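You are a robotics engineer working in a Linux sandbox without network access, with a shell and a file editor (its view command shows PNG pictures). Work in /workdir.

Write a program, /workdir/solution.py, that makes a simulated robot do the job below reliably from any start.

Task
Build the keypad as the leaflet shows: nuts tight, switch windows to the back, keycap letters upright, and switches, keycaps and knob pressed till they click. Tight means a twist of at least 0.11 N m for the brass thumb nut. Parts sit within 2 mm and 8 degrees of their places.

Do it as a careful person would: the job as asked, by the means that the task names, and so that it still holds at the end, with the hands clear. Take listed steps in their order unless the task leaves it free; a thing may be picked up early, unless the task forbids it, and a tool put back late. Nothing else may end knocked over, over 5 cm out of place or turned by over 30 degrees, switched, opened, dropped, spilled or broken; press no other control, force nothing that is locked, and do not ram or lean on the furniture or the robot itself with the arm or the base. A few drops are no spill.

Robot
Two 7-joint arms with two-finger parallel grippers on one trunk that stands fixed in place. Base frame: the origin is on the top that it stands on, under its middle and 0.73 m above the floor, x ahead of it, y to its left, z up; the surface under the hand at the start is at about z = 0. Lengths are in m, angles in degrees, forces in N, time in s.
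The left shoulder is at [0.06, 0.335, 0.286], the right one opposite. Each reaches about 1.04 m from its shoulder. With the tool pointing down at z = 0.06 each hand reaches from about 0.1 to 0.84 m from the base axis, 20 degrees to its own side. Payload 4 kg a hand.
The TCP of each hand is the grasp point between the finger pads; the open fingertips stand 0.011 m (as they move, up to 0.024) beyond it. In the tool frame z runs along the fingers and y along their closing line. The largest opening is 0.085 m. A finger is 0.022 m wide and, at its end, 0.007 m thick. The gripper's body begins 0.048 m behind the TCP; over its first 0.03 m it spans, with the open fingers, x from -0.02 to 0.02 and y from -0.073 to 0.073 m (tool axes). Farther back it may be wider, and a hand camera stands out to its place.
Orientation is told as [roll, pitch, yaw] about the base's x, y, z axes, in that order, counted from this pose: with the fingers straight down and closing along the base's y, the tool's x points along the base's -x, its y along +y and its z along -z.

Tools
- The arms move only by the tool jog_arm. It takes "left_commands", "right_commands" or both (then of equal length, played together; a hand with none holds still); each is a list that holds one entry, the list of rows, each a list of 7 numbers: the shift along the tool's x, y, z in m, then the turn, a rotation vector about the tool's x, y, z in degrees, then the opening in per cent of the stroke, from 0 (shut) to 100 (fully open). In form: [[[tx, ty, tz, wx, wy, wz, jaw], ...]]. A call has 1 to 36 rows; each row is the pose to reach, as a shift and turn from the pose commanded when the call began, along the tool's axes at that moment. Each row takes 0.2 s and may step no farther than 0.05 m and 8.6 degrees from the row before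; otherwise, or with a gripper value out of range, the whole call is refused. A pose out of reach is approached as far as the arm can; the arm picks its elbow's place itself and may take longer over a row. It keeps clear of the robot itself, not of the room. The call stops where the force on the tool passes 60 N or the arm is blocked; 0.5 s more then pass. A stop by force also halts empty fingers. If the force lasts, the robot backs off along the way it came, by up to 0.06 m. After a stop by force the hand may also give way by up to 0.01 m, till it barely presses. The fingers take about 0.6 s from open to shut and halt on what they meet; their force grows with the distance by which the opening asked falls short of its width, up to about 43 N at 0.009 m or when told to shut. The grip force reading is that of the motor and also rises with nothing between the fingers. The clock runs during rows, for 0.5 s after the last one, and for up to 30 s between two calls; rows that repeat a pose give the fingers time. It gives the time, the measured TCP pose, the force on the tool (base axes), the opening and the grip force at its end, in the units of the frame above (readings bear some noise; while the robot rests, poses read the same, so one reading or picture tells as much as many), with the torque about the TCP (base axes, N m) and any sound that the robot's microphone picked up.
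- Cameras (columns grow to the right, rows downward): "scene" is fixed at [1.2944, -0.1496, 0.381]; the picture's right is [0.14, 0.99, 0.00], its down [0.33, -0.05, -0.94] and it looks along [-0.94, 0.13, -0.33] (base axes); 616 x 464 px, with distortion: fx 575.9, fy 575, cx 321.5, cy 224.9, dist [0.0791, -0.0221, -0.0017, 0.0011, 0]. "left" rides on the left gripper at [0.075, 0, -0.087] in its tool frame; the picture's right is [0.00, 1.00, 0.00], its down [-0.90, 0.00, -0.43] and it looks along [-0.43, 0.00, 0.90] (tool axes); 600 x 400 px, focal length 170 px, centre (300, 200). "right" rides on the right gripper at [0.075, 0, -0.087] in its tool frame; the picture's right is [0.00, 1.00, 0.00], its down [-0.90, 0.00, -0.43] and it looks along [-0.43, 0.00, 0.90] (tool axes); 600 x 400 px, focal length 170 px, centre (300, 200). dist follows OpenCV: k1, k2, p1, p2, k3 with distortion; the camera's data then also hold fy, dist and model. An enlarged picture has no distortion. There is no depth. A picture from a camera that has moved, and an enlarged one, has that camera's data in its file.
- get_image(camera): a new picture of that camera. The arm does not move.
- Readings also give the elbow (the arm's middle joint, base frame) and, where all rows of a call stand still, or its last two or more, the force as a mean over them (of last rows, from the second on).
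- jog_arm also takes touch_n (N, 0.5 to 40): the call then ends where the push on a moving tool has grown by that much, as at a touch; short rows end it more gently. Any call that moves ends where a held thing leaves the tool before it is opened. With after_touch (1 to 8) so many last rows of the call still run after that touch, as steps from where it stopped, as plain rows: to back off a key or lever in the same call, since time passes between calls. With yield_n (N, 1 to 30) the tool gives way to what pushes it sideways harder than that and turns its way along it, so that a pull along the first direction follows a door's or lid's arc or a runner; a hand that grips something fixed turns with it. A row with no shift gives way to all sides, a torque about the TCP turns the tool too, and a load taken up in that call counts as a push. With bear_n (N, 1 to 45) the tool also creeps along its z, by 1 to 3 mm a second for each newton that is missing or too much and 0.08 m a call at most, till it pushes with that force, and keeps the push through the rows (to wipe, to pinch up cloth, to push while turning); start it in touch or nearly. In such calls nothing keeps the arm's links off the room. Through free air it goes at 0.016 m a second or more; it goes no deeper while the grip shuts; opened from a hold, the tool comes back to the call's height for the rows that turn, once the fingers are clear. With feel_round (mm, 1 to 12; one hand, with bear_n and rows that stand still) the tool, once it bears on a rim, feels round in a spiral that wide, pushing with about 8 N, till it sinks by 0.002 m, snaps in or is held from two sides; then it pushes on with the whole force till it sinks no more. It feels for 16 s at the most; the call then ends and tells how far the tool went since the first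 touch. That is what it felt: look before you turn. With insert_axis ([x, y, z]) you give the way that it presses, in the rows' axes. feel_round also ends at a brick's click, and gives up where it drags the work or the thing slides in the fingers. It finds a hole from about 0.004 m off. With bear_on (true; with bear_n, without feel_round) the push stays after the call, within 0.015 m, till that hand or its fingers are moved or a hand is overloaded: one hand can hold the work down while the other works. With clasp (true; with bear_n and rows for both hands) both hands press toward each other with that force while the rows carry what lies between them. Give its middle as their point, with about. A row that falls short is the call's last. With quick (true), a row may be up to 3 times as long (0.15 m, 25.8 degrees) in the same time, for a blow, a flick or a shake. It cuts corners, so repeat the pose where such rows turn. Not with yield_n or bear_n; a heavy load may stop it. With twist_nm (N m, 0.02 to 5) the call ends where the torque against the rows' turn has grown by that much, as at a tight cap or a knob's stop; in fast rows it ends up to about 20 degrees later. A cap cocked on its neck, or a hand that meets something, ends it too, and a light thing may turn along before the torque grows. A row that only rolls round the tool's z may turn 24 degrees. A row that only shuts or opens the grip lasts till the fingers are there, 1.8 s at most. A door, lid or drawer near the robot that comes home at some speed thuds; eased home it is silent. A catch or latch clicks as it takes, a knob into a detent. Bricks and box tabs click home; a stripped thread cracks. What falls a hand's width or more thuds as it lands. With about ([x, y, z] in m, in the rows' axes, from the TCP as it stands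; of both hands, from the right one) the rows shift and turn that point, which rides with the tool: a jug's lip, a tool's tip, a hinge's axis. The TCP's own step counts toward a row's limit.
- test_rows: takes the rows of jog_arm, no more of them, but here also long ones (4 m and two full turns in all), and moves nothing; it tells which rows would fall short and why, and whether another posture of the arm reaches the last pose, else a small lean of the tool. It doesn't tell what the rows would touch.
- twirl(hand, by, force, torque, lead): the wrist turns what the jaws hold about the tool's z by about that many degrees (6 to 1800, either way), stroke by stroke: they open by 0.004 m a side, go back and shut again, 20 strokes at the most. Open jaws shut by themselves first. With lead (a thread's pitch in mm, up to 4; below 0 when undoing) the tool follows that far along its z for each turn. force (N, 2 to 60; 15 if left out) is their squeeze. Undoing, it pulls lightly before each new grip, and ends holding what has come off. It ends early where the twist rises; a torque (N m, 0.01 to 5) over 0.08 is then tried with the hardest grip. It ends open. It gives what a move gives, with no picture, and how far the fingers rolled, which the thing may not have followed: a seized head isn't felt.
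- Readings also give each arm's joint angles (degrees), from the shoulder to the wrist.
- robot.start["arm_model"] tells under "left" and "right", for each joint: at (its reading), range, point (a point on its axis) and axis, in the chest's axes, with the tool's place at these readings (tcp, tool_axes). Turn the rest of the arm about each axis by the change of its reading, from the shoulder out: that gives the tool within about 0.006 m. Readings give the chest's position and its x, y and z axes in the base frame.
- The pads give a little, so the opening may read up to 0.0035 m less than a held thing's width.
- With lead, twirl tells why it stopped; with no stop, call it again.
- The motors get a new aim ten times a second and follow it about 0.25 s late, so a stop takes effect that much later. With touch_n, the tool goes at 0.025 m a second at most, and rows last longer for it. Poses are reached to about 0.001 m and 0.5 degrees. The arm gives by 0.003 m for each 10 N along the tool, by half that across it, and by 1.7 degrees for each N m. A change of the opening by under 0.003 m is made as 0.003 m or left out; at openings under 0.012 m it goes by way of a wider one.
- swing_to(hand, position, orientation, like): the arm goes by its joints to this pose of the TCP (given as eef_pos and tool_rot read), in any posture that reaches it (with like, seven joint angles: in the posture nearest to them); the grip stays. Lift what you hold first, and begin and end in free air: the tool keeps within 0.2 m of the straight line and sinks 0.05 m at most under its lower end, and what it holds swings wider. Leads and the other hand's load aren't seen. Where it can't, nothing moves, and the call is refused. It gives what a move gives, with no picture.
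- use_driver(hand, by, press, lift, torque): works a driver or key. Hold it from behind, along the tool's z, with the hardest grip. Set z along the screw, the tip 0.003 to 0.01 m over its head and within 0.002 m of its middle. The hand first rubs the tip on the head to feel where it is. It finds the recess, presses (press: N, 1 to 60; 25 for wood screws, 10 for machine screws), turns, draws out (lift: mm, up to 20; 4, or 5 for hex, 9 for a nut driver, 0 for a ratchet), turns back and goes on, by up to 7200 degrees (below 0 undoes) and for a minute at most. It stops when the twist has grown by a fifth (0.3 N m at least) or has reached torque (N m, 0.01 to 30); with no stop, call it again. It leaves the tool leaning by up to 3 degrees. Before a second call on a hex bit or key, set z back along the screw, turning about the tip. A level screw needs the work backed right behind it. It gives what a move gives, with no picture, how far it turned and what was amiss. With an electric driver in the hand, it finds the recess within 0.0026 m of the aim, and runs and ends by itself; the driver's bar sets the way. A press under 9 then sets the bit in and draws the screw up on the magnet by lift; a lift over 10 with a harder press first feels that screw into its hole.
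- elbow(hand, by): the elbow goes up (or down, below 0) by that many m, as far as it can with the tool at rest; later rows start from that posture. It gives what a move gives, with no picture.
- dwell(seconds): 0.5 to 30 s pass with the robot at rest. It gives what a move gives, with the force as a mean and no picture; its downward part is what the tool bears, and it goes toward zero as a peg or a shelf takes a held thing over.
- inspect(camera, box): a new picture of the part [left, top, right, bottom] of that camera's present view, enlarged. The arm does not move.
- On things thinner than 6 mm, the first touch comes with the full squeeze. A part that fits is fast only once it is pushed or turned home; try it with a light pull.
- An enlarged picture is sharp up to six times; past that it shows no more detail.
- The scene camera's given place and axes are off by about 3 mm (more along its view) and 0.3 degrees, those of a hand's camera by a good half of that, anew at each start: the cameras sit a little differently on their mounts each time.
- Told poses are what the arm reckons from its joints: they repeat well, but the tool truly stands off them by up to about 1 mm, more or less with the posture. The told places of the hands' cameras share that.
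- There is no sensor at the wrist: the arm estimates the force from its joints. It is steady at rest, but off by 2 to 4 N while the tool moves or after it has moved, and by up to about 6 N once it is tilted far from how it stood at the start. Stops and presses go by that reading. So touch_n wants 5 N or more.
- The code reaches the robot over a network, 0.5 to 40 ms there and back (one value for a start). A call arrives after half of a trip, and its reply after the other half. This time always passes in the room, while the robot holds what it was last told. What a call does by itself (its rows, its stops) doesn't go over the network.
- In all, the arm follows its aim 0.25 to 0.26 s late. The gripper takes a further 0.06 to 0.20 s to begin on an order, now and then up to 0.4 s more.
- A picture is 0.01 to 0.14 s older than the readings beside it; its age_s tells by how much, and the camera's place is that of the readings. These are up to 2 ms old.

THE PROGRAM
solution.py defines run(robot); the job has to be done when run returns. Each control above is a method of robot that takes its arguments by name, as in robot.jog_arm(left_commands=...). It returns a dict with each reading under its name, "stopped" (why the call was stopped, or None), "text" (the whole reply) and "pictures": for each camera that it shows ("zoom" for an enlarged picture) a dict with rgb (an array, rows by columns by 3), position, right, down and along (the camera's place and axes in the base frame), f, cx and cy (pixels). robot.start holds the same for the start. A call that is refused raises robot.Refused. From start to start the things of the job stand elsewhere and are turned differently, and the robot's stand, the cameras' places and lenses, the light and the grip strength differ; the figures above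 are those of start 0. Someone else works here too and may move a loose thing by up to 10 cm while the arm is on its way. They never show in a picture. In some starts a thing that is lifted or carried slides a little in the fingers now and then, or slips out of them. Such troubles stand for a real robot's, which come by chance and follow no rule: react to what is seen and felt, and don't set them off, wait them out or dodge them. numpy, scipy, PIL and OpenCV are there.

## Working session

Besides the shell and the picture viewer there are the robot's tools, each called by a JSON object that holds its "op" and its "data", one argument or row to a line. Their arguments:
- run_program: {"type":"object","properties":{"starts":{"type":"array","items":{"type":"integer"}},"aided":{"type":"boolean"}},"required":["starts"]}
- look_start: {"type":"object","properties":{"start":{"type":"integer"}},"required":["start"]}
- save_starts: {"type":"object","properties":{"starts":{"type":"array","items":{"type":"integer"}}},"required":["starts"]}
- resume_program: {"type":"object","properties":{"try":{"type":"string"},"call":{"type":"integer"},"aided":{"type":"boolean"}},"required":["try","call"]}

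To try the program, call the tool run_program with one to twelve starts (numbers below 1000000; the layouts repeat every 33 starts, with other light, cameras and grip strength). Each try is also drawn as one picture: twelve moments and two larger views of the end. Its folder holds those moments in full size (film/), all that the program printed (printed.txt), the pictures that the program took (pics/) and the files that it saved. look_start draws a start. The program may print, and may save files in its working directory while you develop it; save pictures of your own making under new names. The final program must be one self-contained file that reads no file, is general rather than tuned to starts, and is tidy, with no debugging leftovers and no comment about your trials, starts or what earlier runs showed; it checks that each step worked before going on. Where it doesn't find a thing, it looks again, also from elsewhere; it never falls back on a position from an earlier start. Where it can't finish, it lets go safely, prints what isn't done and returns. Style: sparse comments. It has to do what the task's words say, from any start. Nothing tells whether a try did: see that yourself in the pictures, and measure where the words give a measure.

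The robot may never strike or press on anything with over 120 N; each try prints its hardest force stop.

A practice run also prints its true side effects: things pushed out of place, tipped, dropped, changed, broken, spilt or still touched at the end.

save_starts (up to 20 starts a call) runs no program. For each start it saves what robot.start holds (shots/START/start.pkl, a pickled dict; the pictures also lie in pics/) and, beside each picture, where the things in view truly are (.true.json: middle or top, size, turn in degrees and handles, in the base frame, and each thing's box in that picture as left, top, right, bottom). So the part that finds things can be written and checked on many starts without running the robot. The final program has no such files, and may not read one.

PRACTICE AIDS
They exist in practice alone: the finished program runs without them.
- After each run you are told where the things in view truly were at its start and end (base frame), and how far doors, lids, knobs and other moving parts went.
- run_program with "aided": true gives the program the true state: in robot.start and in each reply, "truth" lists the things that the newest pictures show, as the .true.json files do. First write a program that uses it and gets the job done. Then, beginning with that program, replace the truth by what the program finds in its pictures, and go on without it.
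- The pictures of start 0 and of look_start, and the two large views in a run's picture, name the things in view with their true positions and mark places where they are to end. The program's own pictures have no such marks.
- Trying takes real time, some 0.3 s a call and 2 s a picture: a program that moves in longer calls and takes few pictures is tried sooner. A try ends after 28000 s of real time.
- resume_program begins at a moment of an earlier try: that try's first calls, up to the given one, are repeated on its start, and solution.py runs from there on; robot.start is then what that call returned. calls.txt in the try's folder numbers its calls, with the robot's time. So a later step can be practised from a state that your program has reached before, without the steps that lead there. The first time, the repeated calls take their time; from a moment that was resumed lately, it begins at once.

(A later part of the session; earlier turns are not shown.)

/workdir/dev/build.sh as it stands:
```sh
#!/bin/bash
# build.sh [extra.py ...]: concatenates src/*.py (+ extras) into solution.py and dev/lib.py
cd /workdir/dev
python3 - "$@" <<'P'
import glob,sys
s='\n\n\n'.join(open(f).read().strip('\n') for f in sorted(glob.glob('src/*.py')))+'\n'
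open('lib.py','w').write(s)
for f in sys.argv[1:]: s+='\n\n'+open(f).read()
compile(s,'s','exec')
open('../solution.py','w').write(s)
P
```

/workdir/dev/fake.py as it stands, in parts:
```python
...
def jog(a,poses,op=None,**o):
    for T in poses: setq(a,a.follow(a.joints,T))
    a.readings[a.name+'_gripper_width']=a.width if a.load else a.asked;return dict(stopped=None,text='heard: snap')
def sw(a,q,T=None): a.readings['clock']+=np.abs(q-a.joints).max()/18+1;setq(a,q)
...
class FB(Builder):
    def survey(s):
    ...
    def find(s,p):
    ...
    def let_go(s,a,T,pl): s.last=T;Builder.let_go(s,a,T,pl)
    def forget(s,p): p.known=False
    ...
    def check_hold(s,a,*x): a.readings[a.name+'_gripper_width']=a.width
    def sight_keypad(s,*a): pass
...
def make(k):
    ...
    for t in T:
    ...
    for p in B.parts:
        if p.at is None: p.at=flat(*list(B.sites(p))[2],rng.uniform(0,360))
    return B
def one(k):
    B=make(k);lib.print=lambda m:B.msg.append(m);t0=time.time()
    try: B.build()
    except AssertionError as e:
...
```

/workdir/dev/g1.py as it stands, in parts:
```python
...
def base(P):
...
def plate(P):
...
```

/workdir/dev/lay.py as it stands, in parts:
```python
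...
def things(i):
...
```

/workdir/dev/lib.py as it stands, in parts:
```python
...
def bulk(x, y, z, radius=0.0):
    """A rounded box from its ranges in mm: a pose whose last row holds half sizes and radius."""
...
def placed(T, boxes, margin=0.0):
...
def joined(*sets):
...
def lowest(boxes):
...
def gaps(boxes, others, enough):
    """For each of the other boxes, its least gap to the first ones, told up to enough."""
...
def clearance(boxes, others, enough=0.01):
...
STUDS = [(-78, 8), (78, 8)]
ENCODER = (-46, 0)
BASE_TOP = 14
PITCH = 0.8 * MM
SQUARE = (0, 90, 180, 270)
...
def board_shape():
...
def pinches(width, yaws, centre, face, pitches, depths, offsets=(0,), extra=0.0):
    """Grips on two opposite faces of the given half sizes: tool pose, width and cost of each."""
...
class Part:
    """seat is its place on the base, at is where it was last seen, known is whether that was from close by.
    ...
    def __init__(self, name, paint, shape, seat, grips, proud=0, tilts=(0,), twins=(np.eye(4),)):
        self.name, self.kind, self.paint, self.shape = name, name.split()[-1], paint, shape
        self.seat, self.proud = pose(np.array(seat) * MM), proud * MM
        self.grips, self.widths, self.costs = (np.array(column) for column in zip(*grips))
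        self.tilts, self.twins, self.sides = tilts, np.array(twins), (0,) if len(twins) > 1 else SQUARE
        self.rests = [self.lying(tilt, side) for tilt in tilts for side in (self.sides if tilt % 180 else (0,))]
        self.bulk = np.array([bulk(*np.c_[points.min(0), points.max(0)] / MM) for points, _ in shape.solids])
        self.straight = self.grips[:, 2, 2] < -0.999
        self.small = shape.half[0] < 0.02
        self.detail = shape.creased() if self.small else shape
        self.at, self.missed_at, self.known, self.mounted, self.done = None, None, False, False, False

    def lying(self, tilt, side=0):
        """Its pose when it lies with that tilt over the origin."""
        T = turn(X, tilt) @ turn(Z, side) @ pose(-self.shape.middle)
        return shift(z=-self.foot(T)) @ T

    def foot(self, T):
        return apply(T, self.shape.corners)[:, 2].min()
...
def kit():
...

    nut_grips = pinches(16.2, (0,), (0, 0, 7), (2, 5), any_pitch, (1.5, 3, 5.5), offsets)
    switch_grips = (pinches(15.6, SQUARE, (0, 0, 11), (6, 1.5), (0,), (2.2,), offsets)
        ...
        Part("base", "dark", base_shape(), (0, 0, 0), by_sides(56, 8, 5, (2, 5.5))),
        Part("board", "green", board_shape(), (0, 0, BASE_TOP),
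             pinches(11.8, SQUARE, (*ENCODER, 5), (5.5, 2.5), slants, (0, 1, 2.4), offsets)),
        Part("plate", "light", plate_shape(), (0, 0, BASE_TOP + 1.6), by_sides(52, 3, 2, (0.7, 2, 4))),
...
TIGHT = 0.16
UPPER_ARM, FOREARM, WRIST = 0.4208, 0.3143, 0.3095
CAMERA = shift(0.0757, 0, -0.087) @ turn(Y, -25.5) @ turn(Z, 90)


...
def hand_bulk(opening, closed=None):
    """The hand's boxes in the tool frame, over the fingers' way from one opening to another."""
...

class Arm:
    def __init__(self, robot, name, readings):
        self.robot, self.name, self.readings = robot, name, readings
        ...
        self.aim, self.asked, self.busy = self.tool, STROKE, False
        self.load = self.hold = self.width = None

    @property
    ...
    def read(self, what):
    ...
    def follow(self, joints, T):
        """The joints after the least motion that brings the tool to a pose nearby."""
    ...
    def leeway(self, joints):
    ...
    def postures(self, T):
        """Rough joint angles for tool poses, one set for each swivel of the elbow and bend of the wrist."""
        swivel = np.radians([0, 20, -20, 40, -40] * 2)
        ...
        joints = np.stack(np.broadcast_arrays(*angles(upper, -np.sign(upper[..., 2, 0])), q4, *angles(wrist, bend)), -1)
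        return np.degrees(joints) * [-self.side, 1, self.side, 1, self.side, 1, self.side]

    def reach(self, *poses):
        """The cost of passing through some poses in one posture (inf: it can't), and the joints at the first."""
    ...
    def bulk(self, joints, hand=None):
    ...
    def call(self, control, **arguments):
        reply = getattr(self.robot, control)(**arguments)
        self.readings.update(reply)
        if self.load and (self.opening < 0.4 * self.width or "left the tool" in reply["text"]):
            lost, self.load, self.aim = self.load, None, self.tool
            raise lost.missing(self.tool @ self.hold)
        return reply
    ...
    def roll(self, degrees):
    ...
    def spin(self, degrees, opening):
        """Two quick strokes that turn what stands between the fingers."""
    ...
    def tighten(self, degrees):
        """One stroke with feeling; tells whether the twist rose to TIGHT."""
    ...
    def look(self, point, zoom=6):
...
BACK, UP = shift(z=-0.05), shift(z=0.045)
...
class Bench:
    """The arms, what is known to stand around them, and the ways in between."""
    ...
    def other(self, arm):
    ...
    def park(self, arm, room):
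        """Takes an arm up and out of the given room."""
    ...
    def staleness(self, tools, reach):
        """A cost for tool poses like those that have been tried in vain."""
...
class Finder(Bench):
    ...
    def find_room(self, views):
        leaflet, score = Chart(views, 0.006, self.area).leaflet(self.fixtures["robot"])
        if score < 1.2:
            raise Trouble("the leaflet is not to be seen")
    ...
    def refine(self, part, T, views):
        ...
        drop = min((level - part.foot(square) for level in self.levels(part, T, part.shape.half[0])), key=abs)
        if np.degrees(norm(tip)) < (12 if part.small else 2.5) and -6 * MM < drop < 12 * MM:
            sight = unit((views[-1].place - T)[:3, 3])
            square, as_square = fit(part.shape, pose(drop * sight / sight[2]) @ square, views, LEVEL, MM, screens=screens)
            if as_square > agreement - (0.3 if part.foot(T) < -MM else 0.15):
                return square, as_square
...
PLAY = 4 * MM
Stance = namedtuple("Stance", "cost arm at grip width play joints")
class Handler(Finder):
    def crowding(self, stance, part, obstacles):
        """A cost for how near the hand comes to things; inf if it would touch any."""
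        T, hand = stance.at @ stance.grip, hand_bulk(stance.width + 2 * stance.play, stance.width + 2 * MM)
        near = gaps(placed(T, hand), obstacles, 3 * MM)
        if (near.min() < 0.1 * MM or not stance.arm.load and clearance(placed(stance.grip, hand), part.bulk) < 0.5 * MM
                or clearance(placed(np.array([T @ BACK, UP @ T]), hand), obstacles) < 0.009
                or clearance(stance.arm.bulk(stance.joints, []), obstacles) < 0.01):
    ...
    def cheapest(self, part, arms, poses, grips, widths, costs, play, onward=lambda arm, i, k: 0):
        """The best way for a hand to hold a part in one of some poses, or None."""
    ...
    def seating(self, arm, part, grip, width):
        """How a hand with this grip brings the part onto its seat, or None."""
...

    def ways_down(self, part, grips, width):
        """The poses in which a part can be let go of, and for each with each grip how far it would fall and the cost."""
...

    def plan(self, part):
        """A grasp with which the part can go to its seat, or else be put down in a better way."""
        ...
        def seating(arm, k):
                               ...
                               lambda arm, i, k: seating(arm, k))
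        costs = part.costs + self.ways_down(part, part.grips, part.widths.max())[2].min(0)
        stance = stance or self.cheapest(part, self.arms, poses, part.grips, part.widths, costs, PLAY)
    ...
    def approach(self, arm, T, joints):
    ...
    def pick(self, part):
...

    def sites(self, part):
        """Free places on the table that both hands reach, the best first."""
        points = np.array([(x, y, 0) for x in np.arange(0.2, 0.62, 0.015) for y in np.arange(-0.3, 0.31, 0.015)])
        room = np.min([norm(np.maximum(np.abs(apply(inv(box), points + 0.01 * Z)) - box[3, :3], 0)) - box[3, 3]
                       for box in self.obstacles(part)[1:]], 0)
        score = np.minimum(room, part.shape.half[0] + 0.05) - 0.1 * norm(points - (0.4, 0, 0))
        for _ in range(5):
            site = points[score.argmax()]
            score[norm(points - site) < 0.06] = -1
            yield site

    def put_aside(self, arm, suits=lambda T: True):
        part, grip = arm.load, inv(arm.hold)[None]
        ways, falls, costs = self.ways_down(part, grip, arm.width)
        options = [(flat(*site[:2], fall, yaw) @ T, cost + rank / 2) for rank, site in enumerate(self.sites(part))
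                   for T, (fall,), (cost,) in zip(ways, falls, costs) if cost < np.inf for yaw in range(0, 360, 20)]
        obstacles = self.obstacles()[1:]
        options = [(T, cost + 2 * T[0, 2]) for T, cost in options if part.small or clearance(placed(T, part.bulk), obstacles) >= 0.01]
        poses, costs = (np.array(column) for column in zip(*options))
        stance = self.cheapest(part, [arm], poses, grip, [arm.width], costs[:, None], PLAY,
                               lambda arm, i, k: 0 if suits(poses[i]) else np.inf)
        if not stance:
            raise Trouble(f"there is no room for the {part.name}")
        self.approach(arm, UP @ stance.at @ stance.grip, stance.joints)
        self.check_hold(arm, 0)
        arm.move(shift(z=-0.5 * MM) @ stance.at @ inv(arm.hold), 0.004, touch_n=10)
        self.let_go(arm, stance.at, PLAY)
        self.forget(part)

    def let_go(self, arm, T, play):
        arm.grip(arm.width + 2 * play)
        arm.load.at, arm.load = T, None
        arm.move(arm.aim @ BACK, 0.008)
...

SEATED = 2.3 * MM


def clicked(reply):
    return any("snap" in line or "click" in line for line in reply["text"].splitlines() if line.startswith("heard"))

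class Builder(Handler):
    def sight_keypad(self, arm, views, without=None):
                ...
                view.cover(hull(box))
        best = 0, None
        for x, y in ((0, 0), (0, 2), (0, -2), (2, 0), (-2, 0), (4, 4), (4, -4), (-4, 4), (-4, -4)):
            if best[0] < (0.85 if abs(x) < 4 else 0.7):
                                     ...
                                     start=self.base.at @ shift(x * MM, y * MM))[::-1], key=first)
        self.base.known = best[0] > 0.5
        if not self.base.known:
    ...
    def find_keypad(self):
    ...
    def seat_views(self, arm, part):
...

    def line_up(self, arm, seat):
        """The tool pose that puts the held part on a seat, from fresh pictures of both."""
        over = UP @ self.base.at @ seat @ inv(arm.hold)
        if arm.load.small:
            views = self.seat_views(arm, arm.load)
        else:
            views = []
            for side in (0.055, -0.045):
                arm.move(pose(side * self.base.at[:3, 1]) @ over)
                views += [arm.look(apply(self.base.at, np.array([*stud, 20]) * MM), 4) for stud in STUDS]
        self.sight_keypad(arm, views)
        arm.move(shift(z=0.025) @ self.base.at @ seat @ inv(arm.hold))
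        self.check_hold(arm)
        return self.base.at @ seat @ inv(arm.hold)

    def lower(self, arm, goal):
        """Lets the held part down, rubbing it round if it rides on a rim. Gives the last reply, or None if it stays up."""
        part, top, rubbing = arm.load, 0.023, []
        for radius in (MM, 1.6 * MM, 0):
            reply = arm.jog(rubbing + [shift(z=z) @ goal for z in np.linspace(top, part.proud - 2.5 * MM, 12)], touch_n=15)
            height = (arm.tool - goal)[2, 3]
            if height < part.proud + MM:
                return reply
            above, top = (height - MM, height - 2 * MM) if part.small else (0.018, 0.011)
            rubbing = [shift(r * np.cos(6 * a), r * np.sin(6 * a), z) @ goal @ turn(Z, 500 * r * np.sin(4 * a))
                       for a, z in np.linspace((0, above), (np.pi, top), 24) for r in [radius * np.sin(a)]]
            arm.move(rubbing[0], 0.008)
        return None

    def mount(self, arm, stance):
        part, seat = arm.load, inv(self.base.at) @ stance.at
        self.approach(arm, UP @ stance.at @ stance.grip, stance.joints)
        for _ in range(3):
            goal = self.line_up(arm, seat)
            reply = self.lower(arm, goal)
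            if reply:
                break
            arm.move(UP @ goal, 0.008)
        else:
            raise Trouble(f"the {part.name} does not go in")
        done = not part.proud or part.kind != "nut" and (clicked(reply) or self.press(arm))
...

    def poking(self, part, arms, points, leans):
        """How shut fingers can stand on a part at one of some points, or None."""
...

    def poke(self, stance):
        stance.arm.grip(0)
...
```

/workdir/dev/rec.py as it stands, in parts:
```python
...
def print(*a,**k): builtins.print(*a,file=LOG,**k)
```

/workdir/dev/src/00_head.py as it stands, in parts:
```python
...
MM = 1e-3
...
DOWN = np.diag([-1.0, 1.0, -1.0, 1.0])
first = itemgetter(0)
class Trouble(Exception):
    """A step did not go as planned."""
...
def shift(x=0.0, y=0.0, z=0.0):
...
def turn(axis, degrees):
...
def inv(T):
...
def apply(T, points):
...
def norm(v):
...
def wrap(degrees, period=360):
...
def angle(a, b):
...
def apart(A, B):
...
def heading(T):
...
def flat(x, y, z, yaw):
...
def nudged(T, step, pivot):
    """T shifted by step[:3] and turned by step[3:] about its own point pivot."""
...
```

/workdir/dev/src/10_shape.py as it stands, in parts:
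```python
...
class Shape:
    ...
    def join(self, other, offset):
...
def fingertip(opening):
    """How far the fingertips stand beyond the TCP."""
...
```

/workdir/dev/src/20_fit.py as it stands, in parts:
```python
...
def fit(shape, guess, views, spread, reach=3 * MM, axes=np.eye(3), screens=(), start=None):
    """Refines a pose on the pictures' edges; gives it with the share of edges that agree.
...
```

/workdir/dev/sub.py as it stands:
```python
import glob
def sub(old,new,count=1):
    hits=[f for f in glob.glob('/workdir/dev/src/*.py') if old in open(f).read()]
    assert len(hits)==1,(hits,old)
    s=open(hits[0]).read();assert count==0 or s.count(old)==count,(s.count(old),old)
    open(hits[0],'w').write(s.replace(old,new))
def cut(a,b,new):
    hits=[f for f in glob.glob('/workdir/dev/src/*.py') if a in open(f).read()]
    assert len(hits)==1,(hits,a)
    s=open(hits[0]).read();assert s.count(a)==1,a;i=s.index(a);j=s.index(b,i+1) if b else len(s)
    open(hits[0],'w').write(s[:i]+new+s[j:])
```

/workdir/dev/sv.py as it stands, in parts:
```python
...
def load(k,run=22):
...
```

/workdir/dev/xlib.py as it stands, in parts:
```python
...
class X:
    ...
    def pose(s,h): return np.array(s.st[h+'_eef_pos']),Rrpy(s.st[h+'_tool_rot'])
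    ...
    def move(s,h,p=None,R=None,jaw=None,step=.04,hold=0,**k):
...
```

View /tmp/m.png

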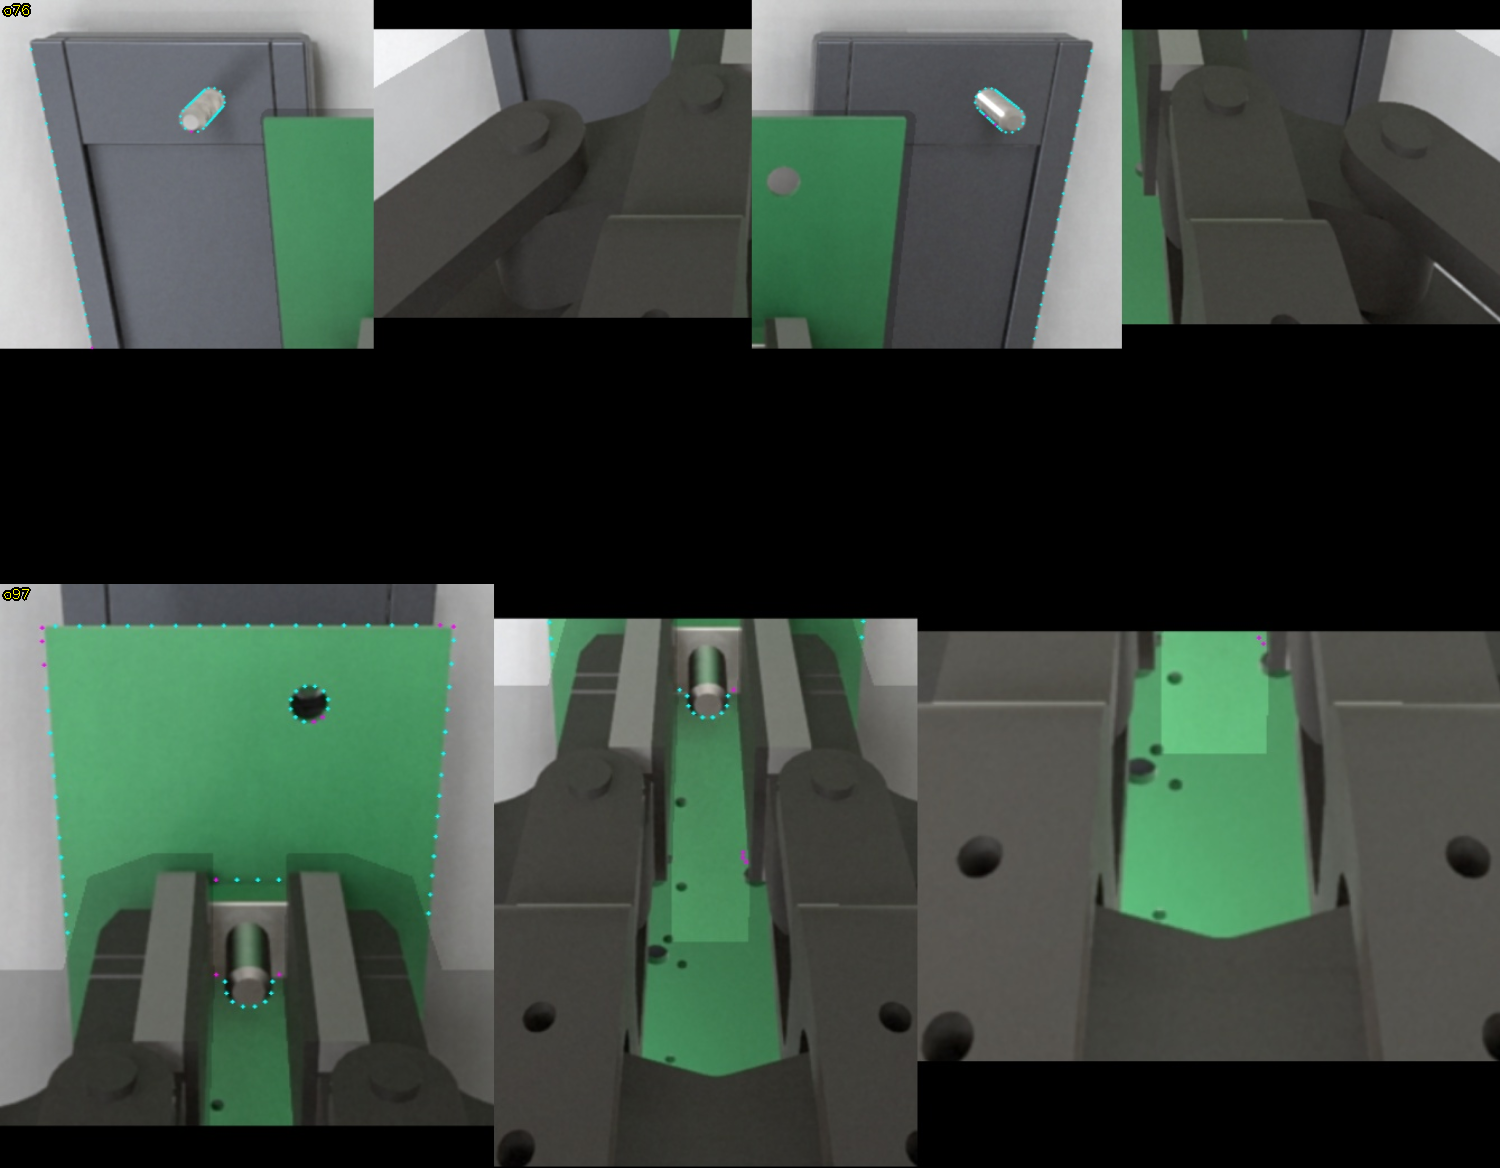

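```bash
cd /workdir/dev; cp -r src /workdir/dev/snap/src29; python3 - <<'E'
from sub import *
# board grip: keep the long end in view
sub('''        Part("board", "green", board_shape(), (0, 0, BASE_TOP),
             pinches(11.8, SQUARE, (*ENCODER, 5), (5.5, 2.5), slants, (0, 1, 2.4), offsets)),''',
'''        Part("board", "green", board_shape(), (0, 0, BASE_TOP), board_grips),''')
sub('''    nut_grips = pinches(''','''    # At yaw 0 the hand hides the board's long end from its camera.
    board_grips = [grip for yaw in SQUARE for grip in
                   pinches(11.8, (yaw,), (*ENCODER, 5), (5.5, 2.5), slants, (0, 1, 2.4), offsets, 4 * (yaw == 0))]
    nut_grips = pinches(''')
sub('''self.mounted, self.done = None, None, False, False, False
''','''self.mounted, self.done = None, None, False, False, False
        self.tries = 0
''')
# sounds
sub('''        self.load = self.hold = self.width = None
''','''        self.load = self.hold = self.width = self.popped_at = None
''')
sub('''        self.readings.update(reply)
''','''        self.readings.update(reply)
        if heard(reply, "pop"):
            self.popped_at = apply(self.tool, fingertip(self.opening) * Z)
''')
sub('''class Arm:
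''','''def heard(reply, *sounds):
    return any(sound in str(reply.get("heard")) for sound in sounds)


class Arm:
''')
cut('def clicked(reply)','class Builder','')
sub('SEATED = 2.3 * MM\n','SEATED = 2.3 * MM\nCLICK = ("snap", "click")\nTRIES = 16\n')
# sunk fits
sub('''        if np.degrees(norm(tip)) < (12 if part.small else 2.5) and -6 * MM < drop < 12 * MM:''',
'''        sunk = part.foot(T) < -MM
        if np.degrees(norm(tip)) < (12 + 10 * sunk if part.small else 2.5) and -6 * MM < drop < 16 * MM:''')
sub('(0.3 if part.foot(T) < -MM else 0.15)','(0.3 if sunk else 0.15)')
# crowding with the true closed width
cut('''        T, hand = stance.at @ stance.grip, hand_bulk(''','''                or clearance(placed(np.array([T @ BACK''','''        T, opening = stance.at @ stance.grip, stance.width + 2 * stance.play
        hand, around = hand_bulk(opening, max(stance.width - 2 * MM, 0)), hand_bulk(opening, stance.width + 2 * MM)
        near = gaps(placed(T, hand), obstacles, 3 * MM)
        if (near.min() < 0.1 * MM or not stance.arm.load and clearance(placed(stance.grip, around), part.bulk) < 0.5 * MM
''')
cut('    def ways_down(','    def plan(','''    def releases(self, poses, grips, width):
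        """For each pose with each grip, how far the part would fall when let go of, and the cost."""
        tools = poses[:, None] @ grips
        tilt, lean = np.degrees(np.arccos(np.clip(np.broadcast_arrays(poses[:, None, 2, 2], -tools[..., 2, 2]), -1, 1)))
        fall = np.maximum(0.8 * MM - lowest(placed(tools, hand_bulk(width + 2 * PLAY, width))), 0)
        level = np.abs(tools[..., 2, 1]) < 0.15
        return fall, np.where(level & (fall < 4 * MM), tilt / 5 + (lean / 45) ** 2 + fall / MM, np.inf)

''')
sub('self.ways_down(part, part.grips, part.widths.max())[2].min(0)','self.releases(part.ways_down, part.grips, part.widths.max())[1].min(0)')
sub('''        self.bulk = np.array([bulk(''','''        self.ways_down = np.array([self.lying(tilt, side) for tilt in {*tilts, *(15, 30) * self.small}
                                   for side in (SQUARE if tilt % 180 else (0,))])
        self.bulk = np.array([bulk(''')
sub('''        self.small = shape.half[0] < 0.02
''','')
sub('''        self.seat, self.proud = pose(np.array(seat) * MM), proud * MM
''','''        self.seat, self.proud, self.small = pose(np.array(seat) * MM), proud * MM, bool(shape.half[0] < 0.02)
''')
cut('''        T = turn(X, tilt) @ turn(Z, side) @ pose(-self.shape.middle)''','    def foot','''        return self.grounded(turn(X, tilt) @ turn(Z, side))

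    def grounded(self, T):
        return pose((*-apply(T, self.shape.middle)[:2], -self.foot(T))) @ T

''')
cut('    def sites(','        self.approach(arm, UP @ stance.at @ stance.grip, stance.joints)\n        self.check_hold(arm, 0)','''    def sites(self, part):
        """Free poses on the table that both hands reach, each with a cost."""
        points = np.array([(x, y, 0) for x in np.arange(0.2, 0.65, 0.015) for y in np.arange(-0.3, 0.31, 0.015)])
        obstacles, (length, depth, _) = self.obstacles(part)[1:], part.shape.half
        spine = [(x * (length - depth), 0, 0.01) for x in ((0,) if part.small else np.linspace(-1, 1, 5))]
        for yaw in range(0, 180, 20):
            laid = points + apply(turn(Z, yaw), spine)[:, None]
            room = np.min([norm(np.maximum(np.abs(apply(inv(box), laid)) - box[3, :3], 0)) - box[3, 3]
                           for box in obstacles], (0, 1)) - depth
            cost = 100 * np.maximum(0.05 - room, 0) + 10 * norm(points - (0.4, 0, 0))
            cost[room < 0.008] = np.inf
            for _ in range(5):
                k = cost.argmin()
                if cost[k] < np.inf:
                    yield from ((flat(*points[k], yaw + back), cost[k]) for back in (0, 180))
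                cost[norm(points - points[k]) < 0.06] = np.inf

    def put_aside(self, arm, suits=lambda T: True):
        """Lays the held part down, as nearly upright as the grip allows."""
        part, grip, obstacles = arm.load, inv(arm.hold)[None], self.obstacles()[1:]
        ways = np.array([*part.ways_down, part.grounded(DOWN @ arm.hold)])
        falls, costs = (column[:, 0] for column in self.releases(ways, grip, arm.width))
        costs[-1] = 100 if part.small or np.isinf(costs[0]) else np.inf
        options = [(site @ shift(z=fall) @ T, cost + more + 2 * (site @ T)[0, 2]) for site, more in self.sites(part)
                   for T, fall, cost in zip(ways, falls, costs) if cost < np.inf
                   and (part.small or clearance(placed(site @ T, part.bulk), obstacles) > 0.007)]
        poses = np.array([T for T, _ in options])
        stance = options and self.cheapest(part, [arm], poses, grip, [arm.width], np.array([[cost] for _, cost in options]),
                                           PLAY, lambda arm, i, k: 0 if suits(poses[i]) else np.inf)
        if not stance:
            raise Trouble(f"there is no room for the {part.name}")
''')
# keypad sighting after a turn about a stud
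cut('''        best = 0, None
        for x, y in ((0, 0)''','        self.base.known = best[0]','''        near = [shift(x * MM, y * MM) for x, y in ((0, 0), (0, 2), (0, -2), (2, 0), (-2, 0))]
        far = [nudged(np.eye(4), np.radians([0, 0, 0, 0, 0, -yaw]), np.array([*stud, 0]) * MM)
               for yaw in (2, 4, 6) for stud in STUDS] + [shift(x * MM, y * MM) for x in (4, -4) for y in (4, -4)]
        best = 0, None
        for k, start in enumerate(near + far):
            if best[0] < (0.85 if k < len(near) else 0.75):
                best = max(best, fit(shape, self.base.at, views, (3, 3, 0.5, 0.1, 0.1, 2), 2 * MM, screens=screens,
                                     start=self.base.at @ start)[::-1], key=first)
''')
cut('    def line_up(','    def poking(','''    def line_up(self, arm, seat):
        """The tool pose that puts the held part on a seat, from fresh pictures of both."""
        views = self.seat_views(arm, arm.load) if arm.load.small else []
        for T in [] if views else [pose(side * self.base.at[:3, 1]) @ arm.aim for side in (0.055, -0.045)]:
            joints = arm.follow(arm.joints, T)
            if arm.leeway(joints).min() > 1 and clearance(arm.bulk(joints), self.obstacles()) > 0.006:
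                arm.move(T)
            views += [arm.look(apply(self.base.at, np.array([*stud, 20]) * MM), 4) for stud in STUDS]
        self.sight_keypad(arm, views)
        arm.move(shift(z=0.025) @ self.base.at @ seat @ inv(arm.hold))
        self.check_hold(arm)
        return self.base.at @ seat @ inv(arm.hold)

    def lower(self, arm, goal):
        """Lets the held part down, rubbing it round if it rides on a rim. Gives the last reply, or None if it stays up."""
        part, top, rubbing = arm.load, 0.023, []
        for radius in (MM, 1.6 * MM, 0):
            reply = arm.jog(rubbing + [shift(z=z) @ goal for z in np.linspace(top, part.proud - 2.5 * MM, 12)], touch_n=15)
            height = (arm.tool - goal)[2, 3]
            if height < part.proud + MM:
                return reply
            above, top = (height - MM, height - 2 * MM) if part.small else (0.018, 0.011)
            rubbing = [shift(r * np.cos(6 * a), r * np.sin(6 * a), z) @ goal @ turn(Z, 500 * r * np.sin(4 * a))
                       for a, z in np.linspace((0, above), (np.pi, top), 24) for r in [radius * np.sin(a)]]
            arm.move(rubbing[0] if radius else UP @ goal, 0.008)
        return None

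    def mount(self, arm):
        """Puts the held part on its seat, or aside if the grip won't do."""
        part = arm.load
        for _ in range(3):
            stance = self.seating(arm, part, inv(arm.hold), arm.width)
            if not stance:
                return self.put_aside(arm)
            self.approach(arm, UP @ stance.at @ stance.grip, stance.joints)
            goal = self.line_up(arm, inv(self.base.at) @ stance.at)
            if apart(arm.aim, goal)[1] > 7:
                arm.move(shift(z=0.02) @ arm.aim)
            elif reply := self.lower(arm, goal):
                break
        else:
            raise Trouble(f"the {part.name} does not go in")
        clicked = bool(part.proud) and part.kind != "nut" and (heard(reply, *CLICK) or self.press(arm))
        # Some push is kept till the fingers are open, so that they don't pull the part back out.
        arm.move(shift(z=(arm.tool - goal)[2, 3] - 1.5 * MM) @ goal, 0.002)
        self.let_go(arm, self.base.at @ part.seat, MM if part.small else PLAY)
        part.mounted = True
        part.done = clicked or self.height(arm, part) < SEATED and not part.proud

    def press(self, arm):
        """Pushes down ever harder; tells whether something clicked."""
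        for _ in range(9):
            if heard(arm.move(shift(z=-3.5 * MM) @ arm.aim, 0.002), *CLICK):
                return True
            if arm.read("contact_force")[2] > 46:
                break
        return False

''')
cut('    def poke(',None,'''    def poke(self, stance, height):
        arm, tool = stance.arm, stance.at @ stance.grip
        arm.grip(0)
        self.approach(arm, UP @ tool, stance.joints)
        arm.move(shift(z=height) @ tool, 0.005, touch_n=15)

    def push_home(self, part):
        """Tells by touch whether a part is down on its seat; a push fit is pressed first."""
        self.free_hands()
        top = part.shape.solids[0][0][:, 2].max() if part.kind == "board" else 2 * part.shape.half[2]
        stance = self.poking(part, self.arms, [(0.04 * (not part.small), 0.012 * (not part.small), top)], [0])
        if not stance:
            raise Trouble(f"no hand can press the {part.name}")
        arm, tool = stance.arm, stance.at @ stance.grip
        self.poke(stance, -3 * MM)
        clicked = bool(part.proud) and part.kind != "nut" and self.press(arm)
        height = (arm.tool - tool)[2, 3] + 0.6 * MM
        arm.move(UP @ tool, 0.008)
        return clicked or height < (SEATED if part.kind == "nut" else 1.5 * MM)

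    def turning(self, nut, choices=1, margin=0.02):
        """A stance to turn the nut in, half a stroke, and a stance in which the other hand bars the keypad's way."""
        yaws, width, end = np.arange(0, 360, 15), nut.widths[0], np.sign(nut.seat[0, 3])
        options, obstacles = [], self.obstacles(nut)
        grips = np.array([shift(z=0.006 + fingertip(width)) @ turn(Z, yaw) @ DOWN for yaw in yaws])
        tools, hand = np.array([nut.at @ grips, UP @ nut.at @ grips]), hand_bulk(width + 2 * PLAY, width)
        free = [clearance(placed(T, hand), obstacles) > 2 * MM for T in tools.swapaxes(0, 1)]
        room = np.min(np.where(free, 90, np.minimum(np.abs(wrap(yaws[:, None] - yaws)), 90)), 1) - 15
        for arm, most in itertools.product(self.arms, (75, 45)):
            cost, joints = arm.reach(*tools)
            half = np.minimum(np.minimum(room, most), arm.leeway(joints)[:, 6] - 25)
            cost += np.where(half < 45, np.inf, -half / 10 - 2 * end * grips[:, 0, 0]) + self.staleness(tools[0], 0.01)
            options += [((rank, cost[k]), Stance(cost[k], arm, nut.at, grips[k], width, PLAY, joints[k]), half[k])
                        for rank, k in enumerate(np.argsort(cost)[:2 * choices:2]) if cost[k] < np.inf]
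        beside = [end * np.array([-x, y, 0]) * MM + 4 * MM * Z for x in (72, 40) for y in (41, 47)]
        for _, stance, half in sorted(options, key=first):
            swept = stance.arm.bulk(stance.joints + np.outer(np.linspace(-half, half, 7), np.eye(7)[6]), hand)
            if clearance(stance.arm.bulk(stance.joints, []), obstacles) < 0.01:
                continue
            self.fixtures["hand"] = joined(placed(np.array([np.eye(4), UP]), swept, margin))
            barring = self.poking(self.base, [self.other(stance.arm)], beside, (15, 30, 45))
            del self.fixtures["hand"]
            if barring:
                return stance, half, barring
        return None

    def screw(self, nut):
        """Runs a nut down and tightens it; tells whether it is tight and on the plate."""
        plan = self.turning(nut, 3) or self.turning(nut, 8, 0.012)
        if not plan:
            raise Trouble(f"no hand can turn the {nut.name}")
        (_, arm, _, grip, width, play, joints), half, barring = plan
        self.poke(barring, 4 * MM)
        barring.arm.busy = True
        arm.grip(width + 2 * play)
        self.approach(arm, UP @ nut.at @ grip, joints)
        to_go = 360 * (min(self.height(arm, nut), nut.proud) / PITCH + 0.5)
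        arm.roll(-half)
        arm.move(nut.at @ grip @ turn(Z, -half), 0.005, touch_n=15)
        tight = False
        while not tight and to_go > -1080:
            before = nut.at
            if to_go > 0:
                arm.spin(2 * half, width - 5 * MM)
            else:
                tight = arm.tighten(2 * half)
            to_go -= half * (4 if to_go > 0 else 2)
            self.sight_keypad(arm, self.seat_views(arm, nut))
            if apart(before, nut.at)[1] > 2:
                to_go = min(to_go, 0)
            arm.move(nut.at @ grip @ turn(Z, -half))
        arm.move(UP @ arm.aim)
        return tight and (self.height(arm, nut) < SEATED or self.push_home(nut))

    def workable(self, T):
        """Whether the hands could do every step with the base at this pose."""
        kept = [part.at for part in self.parts], self.fixtures
        self.fixtures = {name: placed(np.eye(4), boxes, 5 * MM * (name not in ("block", "rest")))
                         for name, boxes in self.fixtures.items()}
        self.base.at, fine = T, True
        for part in self.parts[1:]:
            fine = fine and any(self.seating(arm, part, part.grips[k], part.widths[k])
                                for k in np.flatnonzero(part.straight & (part.costs < 2.5)) for arm in self.arms)
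            part.at = T @ part.seat
            fine = fine and (part.kind != "nut" or self.turning(part))
        for part, at in zip(self.parts, kept[0]):
            part.at = at
        self.fixtures = kept[1]
        return bool(fine)

    def advance(self, part):
        """Takes the next step with a part."""
        self.free_hands()
        if "block" not in self.fixtures:
            self.survey()
        if self.base.mounted and not self.base.known:
            self.find_keypad()
        if part.mounted and part.kind == "nut":
            part.done = self.screw(part)
        elif part.mounted:
            part.mounted = part.done = self.push_home(part)
            if not part.done:
                self.forget(part)
        elif part is self.base:
            self.find(part)
            part.mounted = part.done = part.tries > TRIES / 2 or self.workable(part.at)
            if not part.done:
                self.put_aside(self.pick(part), self.workable)
        else:
            self.find(part)
            self.mount(self.pick(part))

    def free_hands(self):
        """Draws the hands back from the work and from each other, and lays down what they hold."""
        for arm in sorted(self.arms, key=lambda arm: arm.busy):
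            if arm.busy or clearance(arm.bulk(arm.joints), self.obstacles()) < 0.008:
                if not arm.load and arm.opening > arm.asked + 2 * MM:
                    arm.grip(arm.opening + PLAY)
                arm.move(UP @ arm.aim if arm.load or arm.busy else arm.aim @ BACK, 0.008)
            arm.busy, other = False, self.other(arm)
            if other.busy:
                self.park(arm, placed(UP @ UP, other.bulk(other.joints)))
        for arm in self.arms:
            if arm.load:
                self.put_aside(arm)

    def next_part(self):
        """The first part that still needs work. A push fit beside which a pop was heard does so anew."""
        pressed = [part for part in self.parts[:4:-1] if part.mounted]
        for arm in self.arms:
            if arm.popped_at is not None and pressed:
                min(pressed, key=lambda part: norm((part.at[:3, 3] - arm.popped_at)[:2]).round(4)).done = False
            arm.popped_at = None
        waiting = [part for part in self.parts if not part.done and not (part.mounted and part.tries >= TRIES)]
        return waiting[0] if waiting and waiting[0].tries < TRIES else None

    def attempt(self, step, *arguments):
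        try:
            step(*arguments)
        except (Trouble, self.robot.Refused, ValueError, cv2.error) as trouble:
            print(trouble)

    def withdraw(self, arm):
        if arm.load:
            arm.move(shift(z=-arm.aim[2, 3]) @ arm.aim, 0.005, touch_n=10)
            self.let_go(arm, arm.tool @ arm.hold, PLAY)
        self.park(arm, bulk(3000, 3000, (0, 100)))

    def build(self):
        while part := self.next_part():
            part.tries += 1
            if part.tries == 1:
                self.tried = []
            self.attempt(self.advance, part)

    def finish(self):
        self.attempt(self.free_hands)
        for arm in sorted(self.arms, key=lambda arm: not arm.load):
            self.attempt(self.withdraw, arm)
        undone = [part.name for part in self.parts if not part.done]
        print(f"Not done: {', '.join(undone)}." if undone else "The keypad is built.")


def run(robot):
    builder = Builder(robot)
    try:
        builder.build()
    finally:
        builder.finish()
''')
sub('if score < 1.2:','if score < 1.4 - 0.2 * self.base.tries:')
E
sed -i "s/text='heard: snap')/text='',heard='snap')/; s/flat(\*list(B.sites(p))\[2\],rng.uniform(0,360))/flat(*list(B.sites(p))[4][0][:3,3],rng.uniform(0,360))/; s/    try: B.build()/    try: B.survey();B.build();B.finish()/; s/lib.print=lambda m:B.msg.append(m)/lib.print=lambda m:'built' in str(m) or B.msg.append(str(m)[:50])/" fake.py
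bash build.sh; time OMP_NUM_THREADS=1 timeout 570 python3 - 5 21 24 32 3 4 6 8 9 10 < fake.py
```

```text
5 cpu31 sw470 [] ['base p0>t0', 'left nut p0>t0', 'green swi p10>t0', 'red switc p0>t0', 'purple sw p0>t0', 'yellow ke p40>t0', 'blue keyc p0>t0', 'the left arm has no free way', 'red keyca p170>t105', 'red keyca p80>t30', 'purple ke p0>t0']
21 cpu10 sw322 [] ['purple sw p20>t0', 'yellow ke p10>t0']
24 cpu26 sw300 ['board'] ['no hand can take the base', 'board p10>t0', 'board p0>t0', 'Not done: board, plate, left nut, right nut, green']
32 cpu62 sw420 ['left nut'] ['base p0>t0', 'board p40>t0', 'the right arm has no free way', 'yellow sw p10>t0', 'the left arm has no free way', 'yellow ke p60>t0', 'purple ke p0>t0', 'Not done: left nut.']
3 cpu14 sw317 [] ['base p0>t0', 'blue swit p10>t0', 'knob p30>t0']
4 cpu19 sw399 [] ['base p0>t0', 'right nut p50>t0', 'yellow sw p120>t104', 'yellow sw p80>t30', 'red switc p40>t15', 'yellow ke p30>t0']
6 cpu15 sw320 [] ['base p0>t0', 'red switc p0>t0', 'yellow ke p20>t0']
8 cpu12 sw283 [] ['base p0>t0', 'plate p40>t0']
9 cpu14 sw337 [] ['base p0>t0', 'yellow sw p10>t0', 'red keyca p10>t0', 'purple ke p170>t105', 'purple ke p60>t15']
10 cpu16 sw316 [] ['base p0>t0', 'yellow ke p20>t0', 'red keyca p0>t0']
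real	1m58.873s
user	3m44.914s
sys	0m3.326s
```

```bash
cd /workdir/dev; cat > /tmp/d.py <<'E'
from fake import *
B=make(24);B.survey();p=B.base
print(p.at[:3,3],heading(p.at))
import collections
C=collections.Counter();ob=B.obstacles(p)
names=['table']+[n for n,b in B.fixtures.items() for _ in b]+[q.name for q in B.parts if q is not p for _ in q.bulk]
for a in B.arms:
  for k,g in enumerate(p.grips):
    T=p.at@g
    c,q=a.reach(T[None],(T@BACK)[None],(UP@T)[None])
    if not np.isfinite(c[0]): C[a.name,'reach']+=1;continue
    hand=hand_bulk(.064,.054)
    n=gaps(placed(T,hand),ob,.01);n2=gaps(placed(np.array([T@BACK,UP@T]),hand),ob,.01);n3=gaps(a.bulk(q[0],[]),ob,.02)
    C[a.name,'hand '+names[n.argmin()] if n.min()<1e-4 else '', 'back '+names[n2.argmin()] if n2.min()<.009 else '','arm '+names[n3.argmin()] if n3.min()<.01 else '']+=1
for k,v in C.items(): print(k,v)
for q in B.parts: 
    if norm(q.middle-p.middle)<.2: print(q.name,q.middle*1000,heading(q.at))
E
python3 - < /tmp/d.py; ls ../shots/24/pics; cp ../shots/24/pics/000_scene.png /tmp/a.png; python3 mont.py 2 700 ../shots/24/pics/000_scene.png ../shots/24/pics/000_right.png
```

```text
[ 0.1  -0.04  0.  ] -91.0
('left', 'reach') 760
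('left', 'hand table', 'back robot', 'arm robot') 27
('left', 'hand robot', 'back robot', 'arm robot') 698
('left', 'hand robot', 'back robot', '') 43
('left', '', 'back robot', 'arm robot') 16
('left', '', '', 'arm robot') 86
('left', 'hand table', '', 'arm robot') 22
('left', 'hand robot', '', 'arm robot') 64
('right', 'reach') 821
('right', 'hand robot', 'back robot', 'arm robot') 809
('right', 'hand table', 'back robot', 'arm robot') 29
('right', 'hand robot', 'back robot', '') 25
('right', 'hand robot', '', '') 14
('right', 'hand robot', '', 'arm robot') 10
('right', '', '', 'arm robot') 7
('right', 'hand table', '', 'arm robot') 1
base [ 95.  -41.   15.5] -91.0
left nut [193. -64.   6.] 99.0
purple switch [272.   -60.     9.05] 125.00000000000001
yellow keycap [ 139.   -164.      5.15] 43.0
red keycap [ 230.   -109.      5.15] 59.99999999999999
000_left.json
000_left.png
000_left.true.json
000_right.json
000_right.png
000_right.true.json
000_scene.json
000_scene.png
000_scene.true.json
```

View /tmp/m.png

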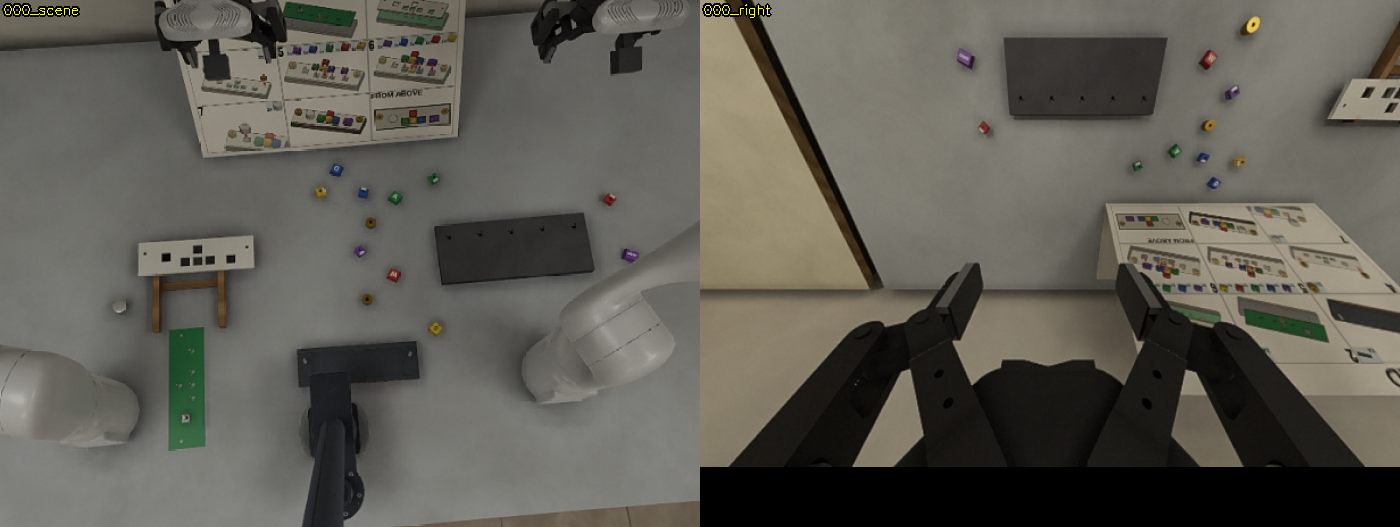

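```bash
cd /workdir/dev; cat > /tmp/d.py <<'E'
from fake import *
B=make(24);B.survey();p=B.base
ob=B.obstacles(p)
names=['table']+[n+str(i) for n,b in B.fixtures.items() for i,_ in enumerate(b)]+[q.name for q in B.parts if q is not p for _ in q.bulk]
for a in B.arms:
  out=[]
  for k,g in enumerate(p.grips):
    T=p.at@g
    hand=hand_bulk(.064,.054)
    n=gaps(placed(T,hand),ob,.03);n2=gaps(placed(np.array([T@BACK,UP@T]),hand),ob,.03)
    if n.min()<1e-4 or n2.min()<.009: continue
    Q=np.array([a.postures(t) for t in (T,T@BACK,UP@T)]);lee=a.leeway(Q).min((0,2))
    for j in np.flatnonzero(lee>0):
        n3=gaps(a.bulk(Q[:,j],[]),ob,.03)
        out.append((round(n3.min()*1e3),names[n3.argmin()],round(lee[j]),j,round(p.costs[k],1),round(angle(g[:3,2],-Z)),np.round(g[:3,3]*1e3),np.round(Q[0,j]),round(n2.min()*1e3)))
  for o in sorted(out,key=lambda o:-min(o[0],o[2]*3))[:8]: print(a.name,*o)
E
python3 - < /tmp/d.py; python3 - <<'E'
import sys;sys.path.insert(0,'/workdir/dev')
from lay import things
for t in things(24):
    if 'leaflet' in t['name'] or 'block' in t['name']: print(t['name'],t['centre'],t['yaw'])
E
```

```text
left 30 table 49 2 2.2 20 [21. -0. 25.] [ 70.  51. -26.  96.  23.  60. -16.] 17
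left 30 table 41 4 2.2 20 [21. -0. 25.] [ 58.  58. -49.  96.  41.  69. -31.] 17
left 30 table 24 9 2.2 20 [21. -0. 25.] [  58.   58.  -49.   96. -139.  -69.  149.] 17
left 30 table 48 2 3.9 20 [15.  0. 27.] [ 70.  50. -26.  97.  23.  60. -16.] 10
left 30 table 42 4 3.9 20 [15.  0. 27.] [ 57.  58. -49.  97.  41.  69. -32.] 10
left 30 table 24 9 3.9 20 [15.  0. 27.] [  57.   58.  -49.   97. -139.  -69.  148.] 10
left 30 table 49 2 3.6 20 [28. -0. 22.] [ 71.  51. -26.  94.  23.  61. -16.] 23
left 30 table 41 4 3.6 20 [28. -0. 22.] [ 59.  59. -49.  94.  41.  70. -31.] 23
right 20 robot3 6 3 4.3 10 [72.  0. 26.] [ 42.  48. -59. 139.  63.  44. 116.] 23
right 20 robot3 6 8 4.3 10 [72.  0. 26.] [  42.   48.  -59.  139. -117.  -44.  -64.] 23
right 18 robot3 6 1 3.5 10 [72.  0. 22.] [ 58.  38. -34. 139.  48.  27. 135.] 23
right 20 robot3 6 3 3.5 10 [72.  0. 22.] [ 43.  48. -58. 139.  64.  44. 115.] 23
right 18 robot3 6 6 3.5 10 [72.  0. 22.] [  58.   38.  -34.  139. -132.  -27.  -45.] 23
right 21 robot3 6 8 3.5 10 [72.  0. 22.] [  43.   48.  -58.  139. -116.  -44.  -65.] 23
right 17 robot3 6 1 4.3 10 [72.  0. 26.] [ 58.  37. -34. 139.  47.  28. 136.] 23
right 17 robot3 6 6 4.3 10 [72.  0. 26.] [  58.   37.  -34.  139. -133.  -28.  -44.] 23
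```

```bash
cd /workdir/dev; python3 - <<'E'
from sub import *
sub('''        return np.degrees(joints) * [-self.side, 1, self.side, 1, self.side, 1, self.side]
''','''        elbow, end = (self.shoulder + UPPER_ARM * upper[..., 2])[..., :2], (self.shoulder + span)[..., :2]
        along = np.clip(np.sum(end * (end - elbow), -1) / norm(end - elbow) ** 2, 0, 1)
        joints[norm(end + along[..., None] * (elbow - end)) < POST_REACH] = np.nan
        return np.degrees(joints) * [-self.side, 1, self.side, 1, self.side, 1, self.side]
''')
sub('UPPER_ARM, FOREARM, WRIST = 0.4208, 0.3143, 0.3095\n','UPPER_ARM, FOREARM, WRIST = 0.4208, 0.3143, 0.3095\nPOST_REACH = 0.104\n')
sub('''"""Rough joint angles for tool poses, one set for each swivel of the elbow and bend of the wrist."""''','''"""Rough joint angles for tool poses, for each swivel of the elbow and bend of the wrist that clears the post."""''')
E
bash build.sh; cat > /tmp/d.py <<'E'
from fake import *
import traceback
k=int(sys.argv[1])
B=make(k);B.survey();lib.print=print
tr=Bench.travel
def travel(s,arm,T,q):
    try: tr(s,arm,T,q)
    except Trouble:
        o=s.other(arm);ob=s.obstacles();g=arm.follow(q,T)
        names=['table']+[n+str(i) for n,b in B.fixtures.items() for i,_ in enumerate(b)]+[q.name for q in B.parts if q.at is not None for _ in q.bulk]
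        n=gaps(arm.bulk(g),ob,.05);n0=gaps(arm.bulk(arm.joints),ob,.05)
        print([f.name for f in traceback.extract_stack()][-4:-1],arm.name,np.round(arm.joints),np.round(g),T[:3,3],'goal',names[n.argmin()],round(n.min(),3),'start',names[n0.argmin()],round(n0.min(),3),'other',o.busy,[round(clearance(arm.bulk(j),o.bulk(o.joints),.1),3) for j in (arm.joints,g)]);raise
Bench.travel=travel
B.build();print(B.msg,B.base.at[:3,3],heading(B.base.at))
E
for k in 24 32; do OMP_NUM_THREADS=1 python3 - $k < /tmp/d.py 2>&1 | uniq | head -24 > /tmp/o$k & done; wait; cat /tmp/o24 /tmp/o32
```

```text
['base p20>t0', 'purple ke p10>t0'] [0.44 0.06 0.  ] -40.00000000000002
['screw', 'poke', 'approach'] right [ 22.  18.   0.  75.   0.  87. -22.] [129.  62.  46.  87.   1.  63. -25.] [0.13 0.12 0.07] goal robot4 0.029 start robot5 0.042 other False [np.float64(0.1), np.float64(0.1)]
the right arm has no free way
['screw', 'poke', 'approach'] right [ 22.  18.   0.  75.   0.  87. -22.] [ 129.   62.   46.   87.    1.   63. -115.] [0.13 0.12 0.07] goal robot2 0.026 start robot5 0.042 other False [np.float64(0.1), np.float64(0.1)]
the right arm has no free way
['screw', 'poke', 'approach'] right [ 22.  18.   0.  75.   0.  87. -22.] [129.  62.  46.  87.   1.  63.  65.] [0.13 0.12 0.07] goal robot2 0.026 start robot5 0.042 other False [np.float64(0.1), np.float64(0.1)]
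the right arm has no free way
['screw', 'poke', 'approach'] right [ 22.  18.   0.  75.   0.  87. -22.] [128.  61.  47.  92.   2.  59.  66.] [0.16 0.11 0.07] goal robot2 0.025 start robot5 0.042 other False [np.float64(0.1), np.float64(0.1)]
the right arm has no free way
['screw', 'poke', 'approach'] right [ 22.  18.   0.  75.   0.  87. -22.] [ 128.   61.   47.   91.    2.   59. -114.] [0.16 0.11 0.07] goal robot2 0.025 start robot5 0.042 other False [np.float64(0.1), np.float64(0.1)]
the right arm has no free way
['screw', 'poke', 'approach'] right [ 22.  18.   0.  75.   0.  87. -22.] [128.  61.  47.  91.   2.  59. -24.] [0.16 0.11 0.07] goal robot4 0.031 start robot5 0.042 other False [np.float64(0.1), np.float64(0.1)]
the right arm has no free way
['screw', 'poke', 'approach'] right [ 22.  18.   0.  75.   0.  87. -22.] [129.  62.  46.  87.   1.  63. 155.] [0.13 0.12 0.07] goal robot2 0.018 start robot5 0.042 other False [np.float64(0.1), np.float64(0.1)]
the right arm has no free way
['screw', 'poke', 'approach'] right [ 22.  18.   0.  75.   0.  87. -22.] [130.  61.  46.  89.   0.  62. -25.] [0.13 0.11 0.07] goal plate 0.03 start robot5 0.042 other False [np.float64(0.1), np.float64(0.1)]
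the right arm has no free way
['screw', 'poke', 'approach'] right [ 22.  18.   0.  75.   0.  87. -22.] [ 129.   62.   46.   87.    1.   63. -115.] [0.13 0.12 0.07] goal robot2 0.026 start robot5 0.042 other False [np.float64(0.1), np.float64(0.1)]
the right arm has no free way
['screw', 'poke', 'approach'] right [ 22.  18.   0.  75.   0.  87. -22.] [129.  62.  46.  87.   1.  63.  65.] [0.13 0.12 0.07] goal robot2 0.026 start robot5 0.042 other False [np.float64(0.1), np.float64(0.1)]
the right arm has no free way
['screw', 'poke', 'approach'] right [ 22.  18.   0.  75.   0.  87. -22.] [130.  61.  46.  89.   0.  62. 155.] [0.13 0.11 0.07] goal robot2 0.013 start robot5 0.042 other False [np.float64(0.1), np.float64(0.1)]
the right arm has no free way
['screw', 'poke', 'approach'] right [ 22.  18.   0.  75.   0.  87. -22.] [129.  62.  46.  87.   1.  63. -25.] [0.13 0.12 0.07] goal robot4 0.029 start robot5 0.042 other False [np.float64(0.1), np.float64(0.1)]
the right arm has no free way
```

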